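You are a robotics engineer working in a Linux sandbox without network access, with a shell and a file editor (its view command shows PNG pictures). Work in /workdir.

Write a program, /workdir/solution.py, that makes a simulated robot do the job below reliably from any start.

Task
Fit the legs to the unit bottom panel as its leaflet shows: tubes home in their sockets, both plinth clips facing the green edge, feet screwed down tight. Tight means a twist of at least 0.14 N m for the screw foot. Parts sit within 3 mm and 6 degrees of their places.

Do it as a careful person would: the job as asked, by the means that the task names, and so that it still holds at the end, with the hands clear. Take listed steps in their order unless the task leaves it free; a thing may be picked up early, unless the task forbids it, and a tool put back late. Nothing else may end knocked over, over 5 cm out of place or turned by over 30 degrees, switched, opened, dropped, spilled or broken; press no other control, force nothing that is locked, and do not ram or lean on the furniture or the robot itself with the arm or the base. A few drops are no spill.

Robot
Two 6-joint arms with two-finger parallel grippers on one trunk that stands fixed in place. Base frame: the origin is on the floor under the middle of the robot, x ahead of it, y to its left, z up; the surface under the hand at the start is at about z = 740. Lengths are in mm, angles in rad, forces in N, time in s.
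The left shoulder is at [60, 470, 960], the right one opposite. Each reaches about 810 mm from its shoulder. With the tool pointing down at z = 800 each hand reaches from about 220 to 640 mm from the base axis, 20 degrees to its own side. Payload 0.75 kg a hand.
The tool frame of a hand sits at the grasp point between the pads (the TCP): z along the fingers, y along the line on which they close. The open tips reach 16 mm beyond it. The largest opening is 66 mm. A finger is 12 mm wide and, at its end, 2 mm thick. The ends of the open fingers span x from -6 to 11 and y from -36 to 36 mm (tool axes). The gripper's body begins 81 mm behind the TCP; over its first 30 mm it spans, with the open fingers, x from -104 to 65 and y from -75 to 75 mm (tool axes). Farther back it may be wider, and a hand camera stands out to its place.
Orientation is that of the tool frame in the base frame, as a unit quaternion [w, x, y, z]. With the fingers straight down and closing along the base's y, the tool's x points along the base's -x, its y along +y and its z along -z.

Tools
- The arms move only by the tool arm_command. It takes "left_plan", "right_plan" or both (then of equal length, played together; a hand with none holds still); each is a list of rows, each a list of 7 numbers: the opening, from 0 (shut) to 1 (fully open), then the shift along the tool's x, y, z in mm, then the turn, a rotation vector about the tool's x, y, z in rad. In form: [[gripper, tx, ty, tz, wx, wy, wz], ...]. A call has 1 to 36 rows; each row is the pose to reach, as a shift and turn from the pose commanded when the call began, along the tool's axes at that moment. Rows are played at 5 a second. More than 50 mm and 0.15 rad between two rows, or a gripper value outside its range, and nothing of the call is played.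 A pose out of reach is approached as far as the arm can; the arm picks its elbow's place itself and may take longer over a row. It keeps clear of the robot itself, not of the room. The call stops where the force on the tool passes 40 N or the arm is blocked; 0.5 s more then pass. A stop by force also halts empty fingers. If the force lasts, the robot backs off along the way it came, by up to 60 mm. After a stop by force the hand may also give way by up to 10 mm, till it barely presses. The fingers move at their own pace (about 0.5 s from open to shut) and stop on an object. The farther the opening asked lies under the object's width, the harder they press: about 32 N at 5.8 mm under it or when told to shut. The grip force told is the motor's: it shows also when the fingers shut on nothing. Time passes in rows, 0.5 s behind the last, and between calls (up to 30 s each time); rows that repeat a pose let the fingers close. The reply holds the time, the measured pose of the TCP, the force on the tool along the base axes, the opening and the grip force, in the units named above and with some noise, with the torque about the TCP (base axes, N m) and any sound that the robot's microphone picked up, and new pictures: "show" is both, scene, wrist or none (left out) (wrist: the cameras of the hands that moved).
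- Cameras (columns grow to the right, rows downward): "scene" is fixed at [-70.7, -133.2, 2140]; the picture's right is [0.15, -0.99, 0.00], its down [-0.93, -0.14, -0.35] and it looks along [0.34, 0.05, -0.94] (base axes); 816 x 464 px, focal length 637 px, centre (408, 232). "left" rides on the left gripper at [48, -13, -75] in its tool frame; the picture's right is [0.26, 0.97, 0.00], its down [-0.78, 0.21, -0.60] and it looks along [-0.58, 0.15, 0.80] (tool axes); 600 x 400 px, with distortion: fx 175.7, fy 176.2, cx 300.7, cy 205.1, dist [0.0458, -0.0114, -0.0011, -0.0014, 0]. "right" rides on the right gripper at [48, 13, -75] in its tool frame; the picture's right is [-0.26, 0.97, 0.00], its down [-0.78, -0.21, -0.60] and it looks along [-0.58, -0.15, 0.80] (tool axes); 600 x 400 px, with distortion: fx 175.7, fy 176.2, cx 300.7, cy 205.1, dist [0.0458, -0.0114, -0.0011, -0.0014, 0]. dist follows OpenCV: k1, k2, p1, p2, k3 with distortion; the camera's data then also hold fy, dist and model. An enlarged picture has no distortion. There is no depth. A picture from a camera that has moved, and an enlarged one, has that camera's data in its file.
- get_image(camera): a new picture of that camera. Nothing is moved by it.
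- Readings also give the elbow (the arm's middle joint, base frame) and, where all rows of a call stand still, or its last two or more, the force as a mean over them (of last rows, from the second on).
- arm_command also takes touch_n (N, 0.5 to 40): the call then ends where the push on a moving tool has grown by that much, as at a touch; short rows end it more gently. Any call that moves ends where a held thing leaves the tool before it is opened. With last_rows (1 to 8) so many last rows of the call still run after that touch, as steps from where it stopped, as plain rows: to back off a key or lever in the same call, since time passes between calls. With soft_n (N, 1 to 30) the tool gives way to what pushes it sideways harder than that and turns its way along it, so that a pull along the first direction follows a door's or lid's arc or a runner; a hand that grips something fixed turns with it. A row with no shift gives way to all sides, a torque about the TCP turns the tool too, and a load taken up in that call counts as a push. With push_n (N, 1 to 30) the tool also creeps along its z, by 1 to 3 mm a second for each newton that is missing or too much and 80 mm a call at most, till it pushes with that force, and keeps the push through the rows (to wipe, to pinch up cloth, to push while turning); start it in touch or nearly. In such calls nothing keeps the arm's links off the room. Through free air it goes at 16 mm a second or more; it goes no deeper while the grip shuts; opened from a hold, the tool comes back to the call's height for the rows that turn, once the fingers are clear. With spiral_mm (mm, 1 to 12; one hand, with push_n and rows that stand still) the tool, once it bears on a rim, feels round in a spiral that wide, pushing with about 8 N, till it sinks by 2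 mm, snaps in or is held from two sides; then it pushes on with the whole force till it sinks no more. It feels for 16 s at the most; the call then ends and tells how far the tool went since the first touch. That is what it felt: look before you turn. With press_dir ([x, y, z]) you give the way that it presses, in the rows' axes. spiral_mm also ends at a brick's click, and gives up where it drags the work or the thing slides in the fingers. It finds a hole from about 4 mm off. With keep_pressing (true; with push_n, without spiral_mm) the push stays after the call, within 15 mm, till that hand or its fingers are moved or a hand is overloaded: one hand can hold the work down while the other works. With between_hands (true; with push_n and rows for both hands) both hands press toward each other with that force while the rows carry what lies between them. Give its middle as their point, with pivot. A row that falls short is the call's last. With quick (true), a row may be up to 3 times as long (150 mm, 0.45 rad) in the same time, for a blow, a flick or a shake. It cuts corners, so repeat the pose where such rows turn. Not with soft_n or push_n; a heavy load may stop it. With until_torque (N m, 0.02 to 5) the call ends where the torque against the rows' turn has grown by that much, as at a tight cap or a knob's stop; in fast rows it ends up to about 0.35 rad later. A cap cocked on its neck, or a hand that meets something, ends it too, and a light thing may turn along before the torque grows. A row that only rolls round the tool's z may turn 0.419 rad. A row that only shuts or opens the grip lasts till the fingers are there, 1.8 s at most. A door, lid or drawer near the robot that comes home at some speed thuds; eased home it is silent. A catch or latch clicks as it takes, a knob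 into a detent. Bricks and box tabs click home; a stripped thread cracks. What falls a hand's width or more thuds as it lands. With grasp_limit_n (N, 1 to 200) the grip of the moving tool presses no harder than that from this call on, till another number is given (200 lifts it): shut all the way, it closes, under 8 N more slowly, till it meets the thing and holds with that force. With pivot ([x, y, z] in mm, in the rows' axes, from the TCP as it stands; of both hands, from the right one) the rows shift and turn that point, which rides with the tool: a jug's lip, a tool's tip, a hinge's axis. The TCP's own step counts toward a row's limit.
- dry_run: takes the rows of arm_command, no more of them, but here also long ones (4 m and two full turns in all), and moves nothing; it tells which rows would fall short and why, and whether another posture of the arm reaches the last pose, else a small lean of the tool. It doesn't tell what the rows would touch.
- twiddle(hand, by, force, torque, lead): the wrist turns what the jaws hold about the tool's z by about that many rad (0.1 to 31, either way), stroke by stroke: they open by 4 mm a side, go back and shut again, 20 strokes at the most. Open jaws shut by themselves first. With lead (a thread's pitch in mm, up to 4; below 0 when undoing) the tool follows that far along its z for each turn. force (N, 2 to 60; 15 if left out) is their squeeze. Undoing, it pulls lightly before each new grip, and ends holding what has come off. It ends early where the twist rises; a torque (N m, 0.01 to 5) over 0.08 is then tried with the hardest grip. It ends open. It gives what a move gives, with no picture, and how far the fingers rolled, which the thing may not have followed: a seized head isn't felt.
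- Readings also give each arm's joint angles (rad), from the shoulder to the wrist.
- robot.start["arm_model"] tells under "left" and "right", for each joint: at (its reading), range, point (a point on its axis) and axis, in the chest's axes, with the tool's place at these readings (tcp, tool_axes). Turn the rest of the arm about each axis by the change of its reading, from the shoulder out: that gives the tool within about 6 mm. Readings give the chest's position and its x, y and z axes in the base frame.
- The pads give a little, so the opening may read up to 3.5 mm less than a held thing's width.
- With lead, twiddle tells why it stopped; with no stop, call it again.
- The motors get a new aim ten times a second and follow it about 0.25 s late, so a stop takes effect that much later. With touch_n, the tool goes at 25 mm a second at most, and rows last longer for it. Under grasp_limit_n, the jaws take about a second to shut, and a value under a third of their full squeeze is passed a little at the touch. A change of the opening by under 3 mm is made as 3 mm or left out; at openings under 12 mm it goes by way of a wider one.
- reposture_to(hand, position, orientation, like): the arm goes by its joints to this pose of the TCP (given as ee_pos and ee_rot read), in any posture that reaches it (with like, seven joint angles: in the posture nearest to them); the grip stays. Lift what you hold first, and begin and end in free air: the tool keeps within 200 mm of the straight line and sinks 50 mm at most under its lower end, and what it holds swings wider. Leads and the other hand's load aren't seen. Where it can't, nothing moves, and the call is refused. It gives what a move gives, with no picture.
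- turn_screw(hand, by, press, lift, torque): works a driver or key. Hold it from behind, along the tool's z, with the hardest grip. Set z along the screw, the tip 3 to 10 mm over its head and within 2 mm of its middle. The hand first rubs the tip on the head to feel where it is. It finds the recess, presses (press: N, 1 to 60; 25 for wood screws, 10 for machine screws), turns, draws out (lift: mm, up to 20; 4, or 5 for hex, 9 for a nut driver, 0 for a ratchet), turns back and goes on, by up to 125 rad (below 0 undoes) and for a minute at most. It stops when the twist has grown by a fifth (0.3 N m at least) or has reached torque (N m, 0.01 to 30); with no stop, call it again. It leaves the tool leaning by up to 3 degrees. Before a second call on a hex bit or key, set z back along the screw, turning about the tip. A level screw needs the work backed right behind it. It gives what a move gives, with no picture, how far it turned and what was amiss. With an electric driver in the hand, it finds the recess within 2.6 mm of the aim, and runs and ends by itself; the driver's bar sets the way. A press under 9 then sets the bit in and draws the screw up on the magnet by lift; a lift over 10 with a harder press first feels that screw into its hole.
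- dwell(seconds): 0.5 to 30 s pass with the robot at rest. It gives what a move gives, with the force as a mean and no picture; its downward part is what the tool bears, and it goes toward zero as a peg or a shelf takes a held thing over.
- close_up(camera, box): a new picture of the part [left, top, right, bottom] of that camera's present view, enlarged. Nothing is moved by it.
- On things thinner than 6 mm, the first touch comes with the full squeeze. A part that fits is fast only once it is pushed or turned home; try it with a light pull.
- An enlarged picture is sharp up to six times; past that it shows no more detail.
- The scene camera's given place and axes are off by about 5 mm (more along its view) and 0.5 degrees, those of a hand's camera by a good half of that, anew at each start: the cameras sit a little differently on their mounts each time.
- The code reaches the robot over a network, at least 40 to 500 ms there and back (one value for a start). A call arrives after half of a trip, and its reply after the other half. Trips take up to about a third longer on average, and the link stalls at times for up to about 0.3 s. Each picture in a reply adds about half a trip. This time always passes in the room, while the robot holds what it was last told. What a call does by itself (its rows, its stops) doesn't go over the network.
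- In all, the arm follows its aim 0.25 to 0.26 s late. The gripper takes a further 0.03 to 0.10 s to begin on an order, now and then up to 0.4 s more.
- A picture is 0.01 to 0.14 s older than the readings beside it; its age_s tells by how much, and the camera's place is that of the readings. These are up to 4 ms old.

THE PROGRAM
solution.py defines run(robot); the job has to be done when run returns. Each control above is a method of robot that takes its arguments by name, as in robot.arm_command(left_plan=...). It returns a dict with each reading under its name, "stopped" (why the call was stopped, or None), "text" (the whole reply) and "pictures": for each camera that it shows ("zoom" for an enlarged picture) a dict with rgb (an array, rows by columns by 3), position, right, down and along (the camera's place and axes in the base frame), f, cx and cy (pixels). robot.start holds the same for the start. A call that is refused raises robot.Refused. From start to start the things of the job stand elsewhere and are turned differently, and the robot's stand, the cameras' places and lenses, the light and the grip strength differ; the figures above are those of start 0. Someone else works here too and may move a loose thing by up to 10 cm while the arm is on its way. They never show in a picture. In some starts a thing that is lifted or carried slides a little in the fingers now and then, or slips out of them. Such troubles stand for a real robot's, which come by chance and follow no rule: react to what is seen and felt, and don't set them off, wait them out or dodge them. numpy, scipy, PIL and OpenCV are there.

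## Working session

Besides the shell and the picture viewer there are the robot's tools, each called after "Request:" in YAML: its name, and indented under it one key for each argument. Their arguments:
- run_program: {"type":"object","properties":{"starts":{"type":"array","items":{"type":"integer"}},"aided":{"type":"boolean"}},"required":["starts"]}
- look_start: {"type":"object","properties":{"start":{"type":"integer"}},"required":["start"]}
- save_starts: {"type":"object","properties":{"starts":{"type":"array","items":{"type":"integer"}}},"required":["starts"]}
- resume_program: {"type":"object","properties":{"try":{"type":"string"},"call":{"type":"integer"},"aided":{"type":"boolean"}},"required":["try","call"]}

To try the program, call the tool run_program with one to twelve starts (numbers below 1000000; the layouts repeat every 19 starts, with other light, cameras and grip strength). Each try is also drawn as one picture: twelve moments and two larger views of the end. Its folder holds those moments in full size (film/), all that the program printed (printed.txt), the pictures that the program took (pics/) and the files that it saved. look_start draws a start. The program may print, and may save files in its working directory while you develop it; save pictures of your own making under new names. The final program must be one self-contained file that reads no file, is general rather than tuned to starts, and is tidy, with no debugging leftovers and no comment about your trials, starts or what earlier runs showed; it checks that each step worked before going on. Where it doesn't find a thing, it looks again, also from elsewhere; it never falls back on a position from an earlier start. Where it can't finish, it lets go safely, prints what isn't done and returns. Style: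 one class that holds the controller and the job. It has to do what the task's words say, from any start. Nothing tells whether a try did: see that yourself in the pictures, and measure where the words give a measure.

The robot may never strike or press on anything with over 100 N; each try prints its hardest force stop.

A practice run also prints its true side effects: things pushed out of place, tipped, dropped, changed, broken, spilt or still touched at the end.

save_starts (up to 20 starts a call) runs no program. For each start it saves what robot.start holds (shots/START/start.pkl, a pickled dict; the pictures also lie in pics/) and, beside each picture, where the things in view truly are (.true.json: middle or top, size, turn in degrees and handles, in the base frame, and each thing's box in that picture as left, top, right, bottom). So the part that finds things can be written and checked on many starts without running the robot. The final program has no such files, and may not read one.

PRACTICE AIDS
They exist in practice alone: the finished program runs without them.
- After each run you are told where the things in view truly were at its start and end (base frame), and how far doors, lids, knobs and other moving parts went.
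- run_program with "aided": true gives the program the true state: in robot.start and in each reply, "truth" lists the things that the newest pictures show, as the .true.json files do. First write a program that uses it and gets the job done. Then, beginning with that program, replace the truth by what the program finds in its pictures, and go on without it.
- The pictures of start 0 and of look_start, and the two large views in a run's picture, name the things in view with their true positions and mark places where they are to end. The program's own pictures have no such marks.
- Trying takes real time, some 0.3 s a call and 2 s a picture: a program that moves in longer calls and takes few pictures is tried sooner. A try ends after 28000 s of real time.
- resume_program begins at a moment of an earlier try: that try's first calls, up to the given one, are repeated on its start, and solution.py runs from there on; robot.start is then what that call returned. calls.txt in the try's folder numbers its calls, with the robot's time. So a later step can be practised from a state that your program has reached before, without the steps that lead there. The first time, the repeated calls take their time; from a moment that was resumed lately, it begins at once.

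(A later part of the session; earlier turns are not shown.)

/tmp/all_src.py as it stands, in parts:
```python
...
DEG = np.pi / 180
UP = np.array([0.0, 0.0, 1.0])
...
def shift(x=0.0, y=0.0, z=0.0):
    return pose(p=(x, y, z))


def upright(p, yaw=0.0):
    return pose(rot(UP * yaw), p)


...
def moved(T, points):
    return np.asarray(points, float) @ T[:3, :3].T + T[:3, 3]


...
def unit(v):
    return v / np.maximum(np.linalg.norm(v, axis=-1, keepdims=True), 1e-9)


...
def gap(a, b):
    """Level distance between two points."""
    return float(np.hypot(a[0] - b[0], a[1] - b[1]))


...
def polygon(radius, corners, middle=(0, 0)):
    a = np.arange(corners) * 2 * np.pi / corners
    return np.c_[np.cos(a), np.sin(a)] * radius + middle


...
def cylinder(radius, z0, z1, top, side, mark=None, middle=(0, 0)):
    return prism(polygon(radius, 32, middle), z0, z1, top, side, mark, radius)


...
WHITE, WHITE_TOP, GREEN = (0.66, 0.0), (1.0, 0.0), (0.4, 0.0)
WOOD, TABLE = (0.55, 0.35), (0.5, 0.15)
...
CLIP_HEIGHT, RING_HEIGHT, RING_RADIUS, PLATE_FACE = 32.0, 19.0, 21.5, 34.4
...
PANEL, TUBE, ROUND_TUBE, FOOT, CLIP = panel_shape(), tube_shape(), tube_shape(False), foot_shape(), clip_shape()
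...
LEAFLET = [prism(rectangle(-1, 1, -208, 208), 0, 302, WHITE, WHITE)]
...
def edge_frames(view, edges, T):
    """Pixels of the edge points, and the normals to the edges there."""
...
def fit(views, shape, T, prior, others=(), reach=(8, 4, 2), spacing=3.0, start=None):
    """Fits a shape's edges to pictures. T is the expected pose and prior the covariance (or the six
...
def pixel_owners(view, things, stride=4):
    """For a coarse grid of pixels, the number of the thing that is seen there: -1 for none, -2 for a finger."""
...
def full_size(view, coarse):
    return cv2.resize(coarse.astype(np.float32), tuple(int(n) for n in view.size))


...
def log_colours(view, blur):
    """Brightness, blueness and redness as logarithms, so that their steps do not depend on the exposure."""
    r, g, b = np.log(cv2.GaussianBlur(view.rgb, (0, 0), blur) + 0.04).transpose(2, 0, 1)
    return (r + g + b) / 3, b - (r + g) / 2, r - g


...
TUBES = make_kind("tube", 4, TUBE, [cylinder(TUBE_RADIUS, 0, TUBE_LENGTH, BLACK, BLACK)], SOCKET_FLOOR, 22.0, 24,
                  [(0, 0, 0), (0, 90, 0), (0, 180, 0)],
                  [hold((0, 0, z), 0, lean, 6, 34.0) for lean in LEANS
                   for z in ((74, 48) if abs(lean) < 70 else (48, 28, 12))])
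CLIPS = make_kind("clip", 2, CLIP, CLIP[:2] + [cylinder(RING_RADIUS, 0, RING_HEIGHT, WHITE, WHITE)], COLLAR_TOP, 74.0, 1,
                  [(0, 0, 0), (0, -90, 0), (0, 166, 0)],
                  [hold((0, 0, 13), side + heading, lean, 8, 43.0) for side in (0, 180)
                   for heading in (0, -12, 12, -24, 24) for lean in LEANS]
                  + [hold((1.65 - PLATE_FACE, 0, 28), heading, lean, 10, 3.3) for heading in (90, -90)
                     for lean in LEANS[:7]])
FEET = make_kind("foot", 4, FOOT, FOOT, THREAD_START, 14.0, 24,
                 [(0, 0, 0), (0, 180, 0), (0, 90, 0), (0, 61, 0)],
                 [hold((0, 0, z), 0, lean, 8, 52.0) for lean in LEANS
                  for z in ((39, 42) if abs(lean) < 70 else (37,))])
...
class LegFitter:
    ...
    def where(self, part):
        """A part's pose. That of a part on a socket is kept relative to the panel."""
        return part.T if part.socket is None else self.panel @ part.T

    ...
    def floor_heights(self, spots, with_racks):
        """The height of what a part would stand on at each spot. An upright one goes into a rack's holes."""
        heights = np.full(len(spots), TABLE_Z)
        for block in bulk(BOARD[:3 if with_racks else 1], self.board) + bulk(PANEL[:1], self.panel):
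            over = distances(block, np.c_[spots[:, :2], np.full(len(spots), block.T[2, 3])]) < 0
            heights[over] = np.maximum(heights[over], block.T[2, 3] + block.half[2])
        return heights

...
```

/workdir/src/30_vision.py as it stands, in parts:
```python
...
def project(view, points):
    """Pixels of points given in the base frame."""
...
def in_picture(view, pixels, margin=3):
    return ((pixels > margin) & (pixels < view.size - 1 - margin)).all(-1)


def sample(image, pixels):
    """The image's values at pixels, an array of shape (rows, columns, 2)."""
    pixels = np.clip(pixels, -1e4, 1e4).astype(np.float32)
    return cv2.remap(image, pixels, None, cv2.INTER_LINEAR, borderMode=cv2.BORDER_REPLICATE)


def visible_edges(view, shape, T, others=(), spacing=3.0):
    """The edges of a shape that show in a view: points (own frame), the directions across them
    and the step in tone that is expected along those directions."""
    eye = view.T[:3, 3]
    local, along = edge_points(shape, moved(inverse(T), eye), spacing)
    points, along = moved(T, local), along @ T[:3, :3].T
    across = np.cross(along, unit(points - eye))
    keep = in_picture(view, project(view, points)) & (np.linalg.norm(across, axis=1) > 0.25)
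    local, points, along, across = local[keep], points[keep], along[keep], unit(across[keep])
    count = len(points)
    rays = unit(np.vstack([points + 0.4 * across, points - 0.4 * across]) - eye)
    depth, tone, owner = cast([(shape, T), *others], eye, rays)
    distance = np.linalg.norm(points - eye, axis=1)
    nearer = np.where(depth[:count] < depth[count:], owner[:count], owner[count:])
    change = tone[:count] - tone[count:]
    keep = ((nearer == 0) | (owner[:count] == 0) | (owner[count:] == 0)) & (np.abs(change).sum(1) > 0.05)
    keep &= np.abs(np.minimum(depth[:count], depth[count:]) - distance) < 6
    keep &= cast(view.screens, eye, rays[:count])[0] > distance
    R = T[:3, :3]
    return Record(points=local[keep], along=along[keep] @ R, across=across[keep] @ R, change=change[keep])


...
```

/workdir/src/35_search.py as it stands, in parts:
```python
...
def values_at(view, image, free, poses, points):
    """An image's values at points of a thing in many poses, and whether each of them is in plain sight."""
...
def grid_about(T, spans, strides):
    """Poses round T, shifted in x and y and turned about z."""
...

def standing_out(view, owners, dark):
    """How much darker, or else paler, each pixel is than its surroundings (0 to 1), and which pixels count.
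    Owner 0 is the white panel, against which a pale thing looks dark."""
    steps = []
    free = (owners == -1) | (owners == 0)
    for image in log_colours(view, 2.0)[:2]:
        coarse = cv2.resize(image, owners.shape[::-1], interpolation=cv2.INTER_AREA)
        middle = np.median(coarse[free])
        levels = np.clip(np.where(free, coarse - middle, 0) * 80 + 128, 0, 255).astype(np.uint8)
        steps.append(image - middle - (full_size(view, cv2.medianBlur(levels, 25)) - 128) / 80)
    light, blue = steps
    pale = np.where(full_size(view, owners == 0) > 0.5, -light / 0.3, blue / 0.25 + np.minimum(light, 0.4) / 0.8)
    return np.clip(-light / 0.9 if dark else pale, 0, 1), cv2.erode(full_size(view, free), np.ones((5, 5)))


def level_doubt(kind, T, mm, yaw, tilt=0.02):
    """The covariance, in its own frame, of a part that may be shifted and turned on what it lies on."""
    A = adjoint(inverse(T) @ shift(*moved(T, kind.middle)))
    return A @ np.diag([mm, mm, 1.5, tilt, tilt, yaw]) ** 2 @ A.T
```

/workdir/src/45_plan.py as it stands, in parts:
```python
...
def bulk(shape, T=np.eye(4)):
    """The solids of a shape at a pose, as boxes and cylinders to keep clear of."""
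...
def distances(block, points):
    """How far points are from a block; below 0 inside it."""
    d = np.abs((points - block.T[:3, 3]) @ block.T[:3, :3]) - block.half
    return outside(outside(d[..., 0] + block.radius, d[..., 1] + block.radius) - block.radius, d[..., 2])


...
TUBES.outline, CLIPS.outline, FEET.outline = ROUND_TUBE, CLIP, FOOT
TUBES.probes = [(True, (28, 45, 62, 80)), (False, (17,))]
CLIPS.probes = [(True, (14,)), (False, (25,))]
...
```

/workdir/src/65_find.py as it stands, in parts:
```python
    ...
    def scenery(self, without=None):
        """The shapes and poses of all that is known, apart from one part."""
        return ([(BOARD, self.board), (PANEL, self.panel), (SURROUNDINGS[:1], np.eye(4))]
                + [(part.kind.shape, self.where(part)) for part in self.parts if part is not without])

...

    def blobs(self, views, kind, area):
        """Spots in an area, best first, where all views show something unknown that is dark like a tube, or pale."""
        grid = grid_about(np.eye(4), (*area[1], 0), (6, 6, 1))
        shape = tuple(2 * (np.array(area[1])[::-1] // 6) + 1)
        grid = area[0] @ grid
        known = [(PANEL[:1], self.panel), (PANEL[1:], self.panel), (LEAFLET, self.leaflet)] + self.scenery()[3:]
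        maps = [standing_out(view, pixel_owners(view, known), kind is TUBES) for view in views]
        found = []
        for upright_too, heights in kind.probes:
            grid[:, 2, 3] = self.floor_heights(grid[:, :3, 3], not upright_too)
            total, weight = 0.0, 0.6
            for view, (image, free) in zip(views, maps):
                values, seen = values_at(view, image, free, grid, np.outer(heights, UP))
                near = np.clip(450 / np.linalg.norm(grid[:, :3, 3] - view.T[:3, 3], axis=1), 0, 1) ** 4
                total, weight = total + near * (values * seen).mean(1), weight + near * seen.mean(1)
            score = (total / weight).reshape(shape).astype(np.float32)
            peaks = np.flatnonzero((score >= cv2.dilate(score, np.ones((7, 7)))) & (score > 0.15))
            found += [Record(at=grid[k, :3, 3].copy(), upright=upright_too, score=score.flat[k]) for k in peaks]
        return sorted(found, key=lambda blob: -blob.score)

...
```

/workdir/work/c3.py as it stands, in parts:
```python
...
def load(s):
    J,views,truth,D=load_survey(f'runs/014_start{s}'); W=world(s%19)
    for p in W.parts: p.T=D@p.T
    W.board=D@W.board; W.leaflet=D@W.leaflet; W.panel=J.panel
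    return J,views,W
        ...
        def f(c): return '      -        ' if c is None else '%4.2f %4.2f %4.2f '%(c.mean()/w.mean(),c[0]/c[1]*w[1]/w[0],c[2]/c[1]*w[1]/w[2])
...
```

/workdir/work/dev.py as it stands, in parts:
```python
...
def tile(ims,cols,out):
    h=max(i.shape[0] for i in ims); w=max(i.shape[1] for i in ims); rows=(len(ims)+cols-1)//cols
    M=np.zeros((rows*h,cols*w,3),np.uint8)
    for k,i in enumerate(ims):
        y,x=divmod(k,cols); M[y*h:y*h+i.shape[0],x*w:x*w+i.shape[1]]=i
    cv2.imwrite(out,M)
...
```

View /workdir/work/a.png

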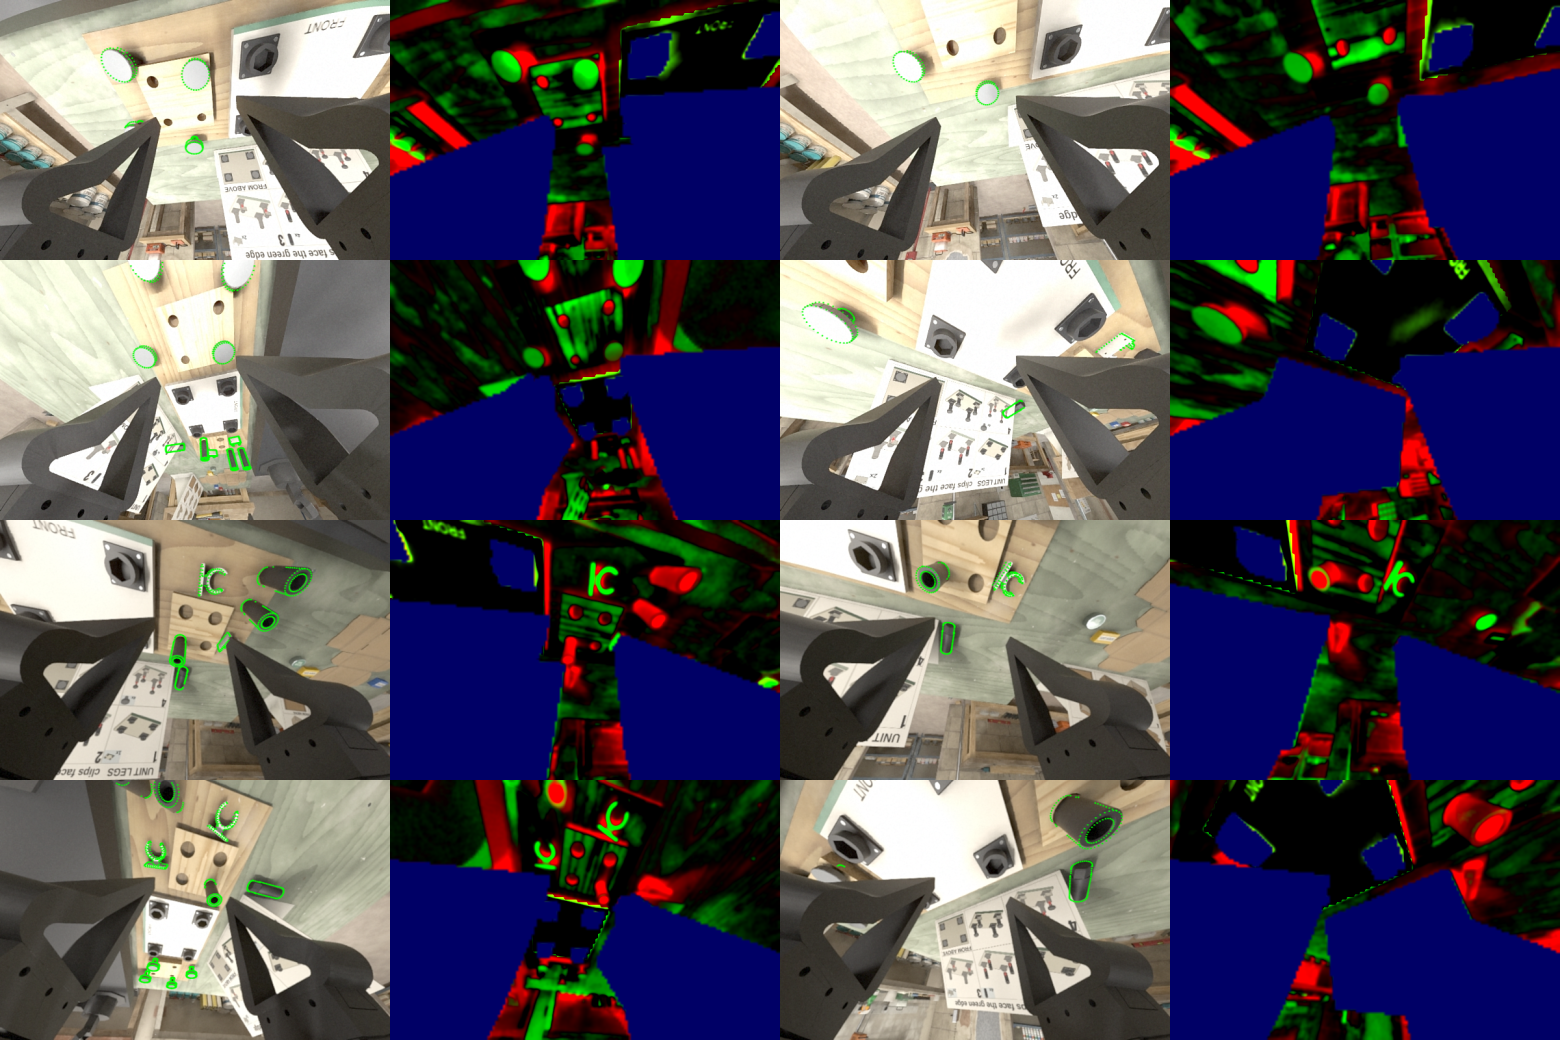

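```bash
cd /workdir; cat > work/d1.py <<'E'
def prepared(view,things,blur=1.2):
    free=cv2.erode(full_size(view,pixel_owners(view,things)==-1),np.ones((3,3)))
    light,blue,red=log_colours(view,blur)
    return np.dstack([light,-blue*1.6,free]).astype(np.float32)
def support(view,image,edges,poses,off=2.0,sat=0.25):
    R, p = poses[:, :3, :3].transpose(0, 2, 1), poses[:, None, :3, 3]
    pixels = project(view, edges.points @ R + p)
    k=len(poses)//2
    normal = unit(project(view,(edges.points+0.2*edges.across) @ R[k] + p[k]) - pixels[k]) * off
    a,b=sample(image,pixels+normal),sample(image,pixels-normal)
    seen=(np.minimum(a[...,2],b[...,2])>.9)&in_picture(view,pixels)
    trust=np.minimum(1,np.linalg.norm(edges.change,axis=1)/0.25); trust=trust/edges.total
    s=np.tanh(((a-b)[...,:2]*unit(edges.change)).sum(2)/sat)
    return (s*seen)@trust, seen@trust
def all_edges(view,shape,T,spacing,others=()):
    v=Record(**{**view.__dict__,'screens':[]}); e=visible_edges(v,shape,T,others,spacing,margin=-150)
    e.total=max(np.minimum(1,np.linalg.norm(e.change,axis=1)/0.25).sum(),1e-3); return e
def sweep(J,views,images,shape,rest,yaws,area,stride=4,cell=20):
    nx,ny=[int(np.ceil(2*n/stride/cell))*cell for n in area[1]]
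    X,Y=np.meshgrid((np.arange(nx)-nx/2)*stride,(np.arange(ny)-ny/2)*stride,indexing='ij')
    at=moved(area[0],np.stack([X,Y,0*X],-1)); at[...,2]=J.floor_heights(at.reshape(-1,3),rest[2,2]<.99).reshape(nx,ny)
    best=np.zeros((nx,ny),np.float32); which=np.zeros((nx,ny))
    for yaw in yaws:
        base=upright([0,0,0],yaw*DEG)@rest; total=np.zeros((nx,ny)); weight=np.full((nx,ny),0.5)
        for view,image in zip(views,images):
            sc=np.zeros((nx,ny),np.float32); w=np.zeros((nx,ny),np.float32)
            for i in range(0,nx,cell):
                for j in range(0,ny,cell):
                    spots=at[i:i+cell,j:j+cell].reshape(-1,3); mid=spots.mean(0); d=np.linalg.norm(mid-view.T[:3,3])
                    if d>520 or not in_picture(view,project(view,mid),-40): continue
                    e=all_edges(view,shape,shift(*mid)@base,8.0)
                    if len(e.points)<5: continue
                    poses=np.tile(base,(len(spots),1,1)); poses[:,:3,3]+=spots
                    s,ww=support(view,image,e,poses); g=min(1,(380/d)**3)
                    sc[i:i+cell,j:j+cell]=g*s.reshape(cell,cell); w[i:i+cell,j:j+cell]=g*ww.reshape(cell,cell)
            total+=0.5*(sc+cv2.dilate(sc,np.ones((3,3)))); weight+=w
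        s=(total/weight).astype(np.float32); which[s>best]=yaw; best=np.maximum(best,s)
    pk=np.argwhere((best>=cv2.dilate(best,np.ones((11,11))))&(best>.15))
    return sorted([Record(at=at[i,j],yaw=which[i,j],score=best[i,j]) for i,j in pk],key=lambda b:-b.score),best
RING=[cylinder(RING_RADIUS,RING_HEIGHT-1,RING_HEIGHT,WHITE_TOP,WHITE,(polygon(17.5,16),WOOD))]
E
python3 - <<'E'
p='/workdir/src/30_vision.py'; s=open(p).read()
s=s.replace("def visible_edges(view, shape, T, others=(), spacing=3.0):","def visible_edges(view, shape, T, others=(), spacing=3.0, margin=3):").replace("keep = in_picture(view, project(view, points)) &","keep = in_picture(view, project(view, points), margin) &")
open(p,'w').write(s)
E
cat > work/c7.py <<'E'
exec(open('/workdir/work/c3.py').read().split("if __name__=='__main__':\n  for s in (")[0]); exec(open('/workdir/work/d1.py').read())
for s in map(int,sys.argv[1:]):
    J,views,W=load(s); t0=time.time(); wv=views[1:]; J.board=W.board; J.leaflet=W.leaflet; J.parts=[]
    ims=[prepared(v,[(PANEL[1:],J.panel),(LEAFLET,J.leaflet)]) for v in wv]; out=[]
    for nm,kind,shape,rest,yaws in (('t',TUBES,ROUND_TUBE,np.eye(4),[0]),('f',FEET,FOOT,np.eye(4),[0]),('c',CLIPS,RING,np.eye(4),[0]),('ly',TUBES,ROUND_TUBE,TUBES.rests[1],range(0,180,20))):
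        ps=[p for p in W.parts if p.kind is kind and (p.T[2,2]>.9)==(nm!='ly')]
        if not ps: continue
        bl,_=sweep(J,wv,ims,shape,rest,yaws,(J.board@shift(70),(240,480)))
        P=[moved(p.T,kind.middle*(nm=='ly')) for p in ps]
        tr=[max([b.score for b in bl if gap(b.at,p)<14],default=0) for p in P]; fa=[b.score for b in bl if min(gap(b.at,p) for p in P)>45][:2]
        out.append(nm+' '+' '.join('%d'%(100*x) for x in sorted(tr))+' / '+' '.join('%d'%(100*x) for x in fa))
    print(s,'%.0fs'%(time.time()-t0),' | '.join(out),flush=True)
E
cat > work/par.sh <<'E'
#!/bin/bash
# par.sh script args...: runs the script on two halves of the args
s=$1; shift; n=$#; h=$(( (n+1)/2 )); a=("$@")
(OMP_NUM_THREADS=1 OPENBLAS_NUM_THREADS=1 python3 $s "${a[@]:0:h}" > /tmp/o1 2>&1 & OMP_NUM_THREADS=1 OPENBLAS_NUM_THREADS=1 python3 $s "${a[@]:h}" > /tmp/o2 2>&1; wait); cat /tmp/o1 /tmp/o2
E
chmod +x work/par.sh; work/par.sh work/c7.py $(seq 19 30)
```

```text
19 5s t 68 68 68 72 / 34 34 | f 52 52 54 69 / 41 40 | c 46 54 / 39 36
20 18s t 47 67 75 / 33 33 | f 41 55 57 64 / 37 34 | c 35 53 / 34 32 | ly 70 / 50 47
21 6s t 64 67 68 73 / 32 28 | f 42 48 50 70 / 32 25 | c 43 49 / 35 35
22 5s t 63 67 71 73 / 29 27 | f 47 57 61 67 / 29 27 | c 49 52 / 35 34
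23 4s t 62 63 67 75 / 28 27 | f 50 62 62 68 / 27 23 | c 39 48 / 48 47
24 18s t 59 66 69 / 31 30 | f 41 55 55 60 / 32 22 | c 50 50 / 44 35 | ly 47 / 44 42
25 5s t 61 67 70 72 / 32 25 | f 54 55 67 70 / 24 23 | c 45 50 / 40 39
26 18s t 65 71 / 30 28 | f 63 64 66 71 / 28 27 | c 39 42 / 41 36 | ly 51 64 / 44 44
27 18s t 63 68 76 / 32 28 | f 46 55 66 67 / 28 26 | c 45 47 / 34 33 | ly 68 / 51 45
28 17s t 60 66 72 / 31 30 | f 53 54 60 60 / 27 20 | c 27 38 / 37 31 | ly 59 / 47 42
29 4s t 53 66 67 68 / 36 30 | f 54 55 60 65 / 27 23 | c 25 38 / 40 28
30 5s t 60 60 61 80 / 28 26 | f 50 57 62 69 / 24 23 | c 49 49 / 35 34
```

```bash
cd /workdir; python3 - <<'E'
p='/workdir/src/35_search.py'; s=open(p).read()
a=s.index("def standing_out("); b=s.index("def level_doubt(")
s=s[:a]+'''def search_images(view, known, cue):
    """Brightness and warmth, each with the pixels that no known thing hides, and where small spots stand out
    by a cue: the weights of brightness and blueness, and the greatest width in pixels."""
    free = cv2.erode(full_size(view, pixel_owners(view, known) == -1), np.ones((3, 3)))
    light, blue, _ = log_colours(view, 1.2)
    image = np.where(free > 0.9, cue[0] * light + cue[1] * blue, 9).astype(np.float32)
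    spots = cv2.morphologyEx(image, cv2.MORPH_TOPHAT, np.ones((cue[2], cue[2]))).clip(0, 1) * (free > 0.9)
    return Record(tones=np.dstack([light, -1.6 * blue, free]), free=free, spots=cv2.GaussianBlur(spots, (0, 0), 6))


def support(view, tones, shape, poses):
    """For each of many like poses, how much of a shape's edges a picture bears out, and how much it shows."""
    T = poses[len(poses) // 2]
    edges = visible_edges(Record(**{**vars(view), "screens": []}), shape, T, (), 7.0, -150)
    if len(edges.points) < 5:
        return np.zeros((2, len(poses)))
    pixels = project(view, edges.points @ poses[:, :3, :3].transpose(0, 2, 1) + poses[:, None, :3, 3])
    normal = 2 * edge_frames(view, edges, T)[1]
    a, b = sample(tones, pixels + normal), sample(tones, pixels - normal)
    seen = (np.minimum(a[..., 2], b[..., 2]) > 0.9) & in_picture(view, pixels)
    trust = np.minimum(1, np.linalg.norm(edges.change, axis=1) / 0.25)
    agreed = np.tanh(((a - b)[..., :2] * unit(edges.change)).sum(2) / 0.25)
    return np.array([agreed * seen, seen]) @ trust / trust.sum()


def nearness(view, points):
    """A weight for what a view tells about points, which falls with the size of its pixels there."""
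    return np.minimum(1, 2.1 * view.f[0] / np.linalg.norm(points - view.T[:3, 3], axis=-1)) ** 3


def sweep(views, images, shape, spots, turns):
    """The best score and pose of a shape at each spot of a square grid, over some turns and all views."""
    side = round(len(spots) ** 0.5)
    best, poses = np.zeros(len(spots)), np.tile(np.eye(4), (len(spots), 1, 1))
    for turn in turns:
        tried = np.tile(turn, (len(spots), 1, 1))
        tried[:, :3, 3] += spots
        total, weight = 0.0, 0.5
        for view, image in zip(views, images):
            agreed, seen = nearness(view, spots.mean(0)) * support(view, image.tones, shape, tried)
            total = total + (agreed + cv2.dilate(agreed.reshape(side, side), np.ones((3, 3))).ravel()) / 2
            weight = weight + seen
        better = total / weight > best
        best[better], poses[better] = (total / weight)[better], tried[better]
    return best, poses


'''+s[b:]
open(p,'w').write(s)
p='/workdir/src/65_find.py'; s=open(p).read()
a=s.index("    def blobs(")
s=s[:a]+'''    def likely_spots(self, views, images, kind, area):
        """Spots in an area (a frame and its half sizes), best first, where something unknown stands out."""
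        spots = area[0] @ grid_about(np.eye(4), (*area[1], 0), (8, 8, 1))
        spots[:, 2, 3] = self.floor_heights(spots[:, :3, 3], False)
        total, weight = 0.0, 0.5
        for view, image in zip(views, images):
            values, seen = values_at(view, image.spots, image.free, spots, np.outer(kind.probes, UP))
            seen = seen * nearness(view, spots[:, None, :3, 3])
            total, weight = total + np.sqrt(values) * seen, weight + seen
        score, chosen = (total / weight).max(1), []
        for k in np.argsort(-score)[:np.count_nonzero(score > 0.15)]:
            if all(gap(spots[k, :3, 3], at) > 36 for at in chosen):
                chosen.append(spots[k, :3, 3])
        return chosen

    def taken(self, points):
        """Which of these points lie in or at a known part."""
        blocks = [b for part in self.parts for b in bulk(part.kind.hull, self.where(part))] + bulk(PANEL[1:], self.panel)
        return np.min([distances(b, points) for b in blocks], 0) < 12

    def identify(self, views, images, kind, at):
        """The best match of a part near a spot: upright if that fits well, else lying in any way."""
        def merit(k):
            probes = values_at(views[k], images[k].free, images[k].free, shift(*at)[None], kind.corners)[1]
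            return probes.mean() * nearness(views[k], at)
        chosen = [k for k in sorted(range(len(views)), key=merit)[::-1][:4] if merit(k) > 0.15]
        views, images = [views[k] for k in chosen], [images[k] for k in chosen]
        best = Record(score=0.0)
        for rest, yaws in zip(kind.rests, kind.yaws):
            if best.score > SURE_MATCH or not views:
                break
            spots = grid_about(shift(*at), (32, 32, 0), (4, 4, 1))[:, :3, 3]
            spots[:, 2] = self.floor_heights(spots, rest[2, 2] < 0.99)
            scores, poses = sweep(views, images, kind.outline, spots, [upright([0, 0, 0], a * DEG) @ rest for a in yaws])
            scores[self.taken(poses[:, :3, :3] @ kind.middle + poses[:, :3, 3])] = 0
            if scores.max() > best.score:
                best = Record(score=scores.max(), T=poses[scores.argmax()], views=views)
        return best

    def find_parts(self, views, kind, area):
        """Looks in an area for the parts of a kind that are missing, the sure matches first."""
        def add(match):
            if self.missing(kind) and not self.taken(moved(match.T, kind.middle)):
                T = fit(match.views, kind.outline, match.T, level_doubt(kind, match.T, 4.0, 0.15), self.scenery(), (4, 2)).T
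                self.parts.append(Record(kind=kind, T=T, socket=None, done=False, moves=0))
                self.trace(kind, match, T, True)
        known = [(PANEL[1:], self.panel), (LEAFLET, self.leaflet)] + self.scenery()[3:]
        images, doubtful = [search_images(view, known, kind.cue) for view in views], []
        for at in self.likely_spots(views, images, kind, area)[:16]:
            if self.missing(kind) and not self.taken(at + 15 * UP):
                match = self.identify(views, images, kind, at)
                self.trace(kind, match, None, False)
                add(match) if match.score > SURE_MATCH else doubtful.append(match)
        for match in sorted(doubtful, key=lambda m: -m.score):
            if match.score > FAIR_MATCH:
                add(match)

    def missing(self, kind):
        return kind.count - sum(part.kind is kind for part in self.parts)
'''
open(p,'w').write(s)
p='/workdir/src/45_plan.py'; s=open(p).read()
a=s.index("TUBES.probes")
s=s[:a]+'''TUBES.probes, CLIPS.probes, FEET.probes = (20, 60), (16, 36), (20, 42)
TUBES.cue, CLIPS.cue, FEET.cue = (-1.0, 0.0, 45), (1.0, 1.5, 11), (0.0, 4.0, 55)
TUBES.yaws = [[0], range(0, 180, 12)]
CLIPS.yaws = [range(0, 360, 15)] * 3
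FEET.yaws = [[0], [0], range(0, 360, 20), range(0, 360, 20)]
SURE_MATCH, FAIR_MATCH = 0.55, 0.35
'''
open(p,'w').write(s)
E
cat > work/c5.py <<'E'
exec(open('/workdir/work/c3.py').read().split("if __name__=='__main__':\n  for s in (")[0])
for s in map(int,sys.argv[1:]):
    J,views,W=load(s); t0=time.time(); wv=views[1:]
    J.board=W.board; J.leaflet=W.leaflet; J.parts=[]
    out=[]
    def trace(kind,b,T,added):
        if b.score==0: return
        T=b.T if T is None else T
        c=moved(T,kind.middle); p=min([p for p in W.parts if p.kind is kind],key=lambda p:gap(moved(p.T,kind.middle),c)); e=np.linalg.norm(moved(p.T,kind.middle)-c)
        ang=np.degrees(np.arccos(np.clip(p.T[:3,0 if kind is CLIPS else 2]@T[:3,0 if kind is CLIPS else 2],-1,1)))
        if kind is TUBES: ang=min(ang,180-ang)
        good=e<8 and ang<20
        if added: out.append('%s%d'%(kind.name[0].upper()+('' if T[2,2]>.9 else '_'),100*b.score)+('' if good else '!!%d/%d'%(e,ang)))
        elif not good: false.append(b.score)
    J.trace=trace
    for k in (TUBES,FEET,CLIPS):
        false=[]; J.find_parts(wv,k,(J.board@shift(70),(240,480))); out.append('[%d:%d] |'%(len(false),100*max(false,default=0)))
    print(s,'%.0fs'%(time.time()-t0),len(J.parts),' '.join(out),flush=True)
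E
work/par.sh work/c5.py $(seq 19 30)
```

```text
19 10s 10 T68 T68 T70 T66 [1:38] | F70 F53 F52 F51 [12:34] | C61 C_55 [0:0] |
20 25s 10 T66 T74 T_55!!10/1 T47 [11:42] | F57 F63 F51 F_41!!609/90 [12:41] | C59 C_44!!262/90 [12:44] |
21 10s 10 T69 T73 T65 T62 [1:25] | F70 F53 F49 F42 [10:37] | C57 C55 [0:0] |
22 25s 10 T63 T66 T71 T71 [1:23] | F64 F67 F61 F46 [10:31] | C50 C47 [12:31] |
23 20s 10 T73 T68 T64 T62 [0:0] | F69 F62 F62 F51 [11:35] | C62 C_51 [8:26] |
24 11s 10 T70 T64 T60 T_51 [11:41] | F56 F57 F60 F44 [12:40] | C65 C_57 [0:0] |
25 7s 10 T70 T65 T72 T62!!12/0 [9:62] | F70 F67 F56 F55 [4:30] | C58 C61 [0:0] |
26 21s 10 T70 T68 T_67 T_61 [10:45] | F65 F67 F63 F66 [2:25] | C55 C46 [10:35] |
27 23s 10 T75 T65 T63 T_70 [4:48] | F67 F68 F54 F48 [10:35] | C60 C_54!!8/14 [10:33] |
28 23s 10 T71 T60 T68 T_59 [1:59] | F62 F59 F54 F54 [9:31] | C49 C47 [10:37] |
29 15s 10 T67 T63 T66 T56 [2:32] | F66 F55 F55 F59 [0:0] | C_56 C50 [9:27] |
30 10s 10 T77 T60 T60 T_51!!55/89 [11:51] | F69 F65 F57 F50 [11:31] | C57 C55 [0:0] |
```

```bash
cd /workdir && ls -la . src work && wc -l src/*
```

```text
.:
total 80
drwxr-xr-x  9 agent agent  4096 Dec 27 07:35 .
drwxr-xr-x 22 root  root   4096 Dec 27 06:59 ..
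drwxr-xr-x  2 agent agent  4096 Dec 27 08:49 __pycache__
drwxr-xr-x  2 agent agent  4096 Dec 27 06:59 pics
drwxr-xr-x 29 agent agent  4096 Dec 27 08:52 runs
drwxr-xr-x 21 agent agent  4096 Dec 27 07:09 shots
-rw-r--r--  1 agent agent 38791 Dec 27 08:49 solution.py
drwxr-xr-x  2 agent agent  4096 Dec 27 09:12 src
drwxr-xr-x  3 agent agent  4096 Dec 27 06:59 start0
drwxr-xr-x  2 agent agent  4096 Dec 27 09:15 work

src:
total 84
drwxr-xr-x 2 agent agent  4096 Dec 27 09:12 .
drwxr-xr-x 9 agent agent  4096 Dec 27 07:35 ..
-rw-r--r-- 1 agent agent  2256 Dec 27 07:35 10_geometry.py
-rw-r--r-- 1 agent agent  7846 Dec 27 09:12 20_shapes.py
-rw-r--r-- 1 agent agent  8097 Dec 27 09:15 30_vision.py
-rw-r--r-- 1 agent agent  8262 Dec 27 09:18 35_search.py
-rw-r--r-- 1 agent agent  3446 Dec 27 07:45 40_arm.py
-rw-r--r-- 1 agent agent  8089 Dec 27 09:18 45_plan.py
-rw-r--r-- 1 agent agent 12304 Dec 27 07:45 50_control.py
-rw-r--r-- 1 agent agent  4956 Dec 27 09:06 60_route.py
-rw-r--r-- 1 agent agent  4525 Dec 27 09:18 65_find.py

work:
total 23648
drwxr-xr-x 2 agent agent    4096 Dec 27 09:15 .
drwxr-xr-x 9 agent agent    4096 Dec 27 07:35 ..
-rw-r--r-- 1 agent agent 1825268 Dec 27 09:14 a.png
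-rw-r--r-- 1 agent agent     903 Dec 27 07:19 a1.py
-rw-r--r-- 1 agent agent    1401 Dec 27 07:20 a2.py
-rw-r--r-- 1 agent agent    1036 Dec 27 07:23 a3.py
-rw-r--r-- 1 agent agent    1588 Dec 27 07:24 a4.py
-rw-r--r-- 1 agent agent    1844 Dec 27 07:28 a5.py
-rw-r--r-- 1 agent agent     622 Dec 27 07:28 a6.py
-rw-r--r-- 1 agent agent    1743 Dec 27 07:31 a7.py
-rw-r--r-- 1 agent agent    1828 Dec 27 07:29 a8.py
-rw-r--r-- 1 agent agent     896 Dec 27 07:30 a9.py
-rw-r--r-- 1 agent agent 2685819 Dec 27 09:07 b.png
-rw-r--r-- 1 agent agent     874 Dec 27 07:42 b1.py
-rw-r--r-- 1 agent agent     838 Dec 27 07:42 b2.py
-rw-r--r-- 1 agent agent     997 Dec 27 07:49 b3.py
-rw-r--r-- 1 agent agent    1196 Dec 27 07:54 b4.py
-rw-r--r-- 1 agent agent     593 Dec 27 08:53 b5.py
-rw-r--r-- 1 agent agent    1243 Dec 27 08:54 b6.py
-rw-r--r-- 1 agent agent    2721 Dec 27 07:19 base.py
-rwxr-xr-x 1 agent agent     113 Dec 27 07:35 build.sh
-rw-r--r-- 1 agent agent    2353 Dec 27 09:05 c1.py
-rw-r--r-- 1 agent agent    1052 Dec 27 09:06 c2.py
-rw-r--r-- 1 agent agent    1696 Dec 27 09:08 c3.py
-rw-r--r-- 1 agent agent     724 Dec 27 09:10 c4.py
-rw-r--r-- 1 agent agent    1127 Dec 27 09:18 c5.py
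-rw-r--r-- 1 agent agent     612 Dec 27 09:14 c6.py
-rw-r--r-- 1 agent agent    1103 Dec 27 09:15 c7.py
-rw-r--r-- 1 agent agent 7801009 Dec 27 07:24 cal.pkl
-rw-r--r-- 1 agent agent    2812 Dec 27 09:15 d1.py
-rw-r--r-- 1 agent agent    3029 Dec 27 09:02 dev.py
-rw-r--r-- 1 agent agent    1747 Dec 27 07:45 devtail.py
-rw-r--r-- 1 agent agent    1590 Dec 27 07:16 e1.py
-rw-r--r-- 1 agent agent     736 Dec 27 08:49 e10.py
-rw-r--r-- 1 agent agent    2053 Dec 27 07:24 e2.py
-rw-r--r-- 1 agent agent    1778 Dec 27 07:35 e3.py
-rw-r--r-- 1 agent agent    1056 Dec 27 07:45 e4.py
-rw-r--r-- 1 agent agent     874 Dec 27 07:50 e5.py
-rw-r--r-- 1 agent agent    1833 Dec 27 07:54 e6.py
-rw-r--r-- 1 agent agent    1542 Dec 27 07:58 e7.py
-rw-r--r-- 1 agent agent     859 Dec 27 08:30 e8.py
-rw-r--r-- 1 agent agent    1301 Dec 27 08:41 e9.py
-rw-r--r-- 1 agent agent    3088 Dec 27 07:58 ex.py
-rw-r--r-- 1 agent agent 2488120 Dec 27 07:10 m0.png
-rw-r--r-- 1 agent agent 2525474 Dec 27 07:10 m1.png
-rw-r--r-- 1 agent agent 2452242 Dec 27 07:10 m2.png
-rw-r--r-- 1 agent agent 2355758 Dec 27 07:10 m3.png
-rw-r--r-- 1 agent agent 1834668 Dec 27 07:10 m4.png
-rw-r--r-- 1 agent agent     580 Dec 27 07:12 mont.py
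-rwxr-xr-x 1 agent agent     316 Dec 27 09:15 par.sh
-rw-r--r-- 1 agent agent     838 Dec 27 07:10 survey.py
-rw-r--r-- 1 agent agent   49493 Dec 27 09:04 truths.pkl
-rw-r--r-- 1 agent agent     743 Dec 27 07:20 vis0.py
  100 src/10_geometry.py
  157 src/20_shapes.py
  145 src/30_vision.py
  149 src/35_search.py
   66 src/40_arm.py
  143 src/45_plan.py
  239 src/50_control.py
   77 src/60_route.py
   75 src/65_find.py
 1151 total
```

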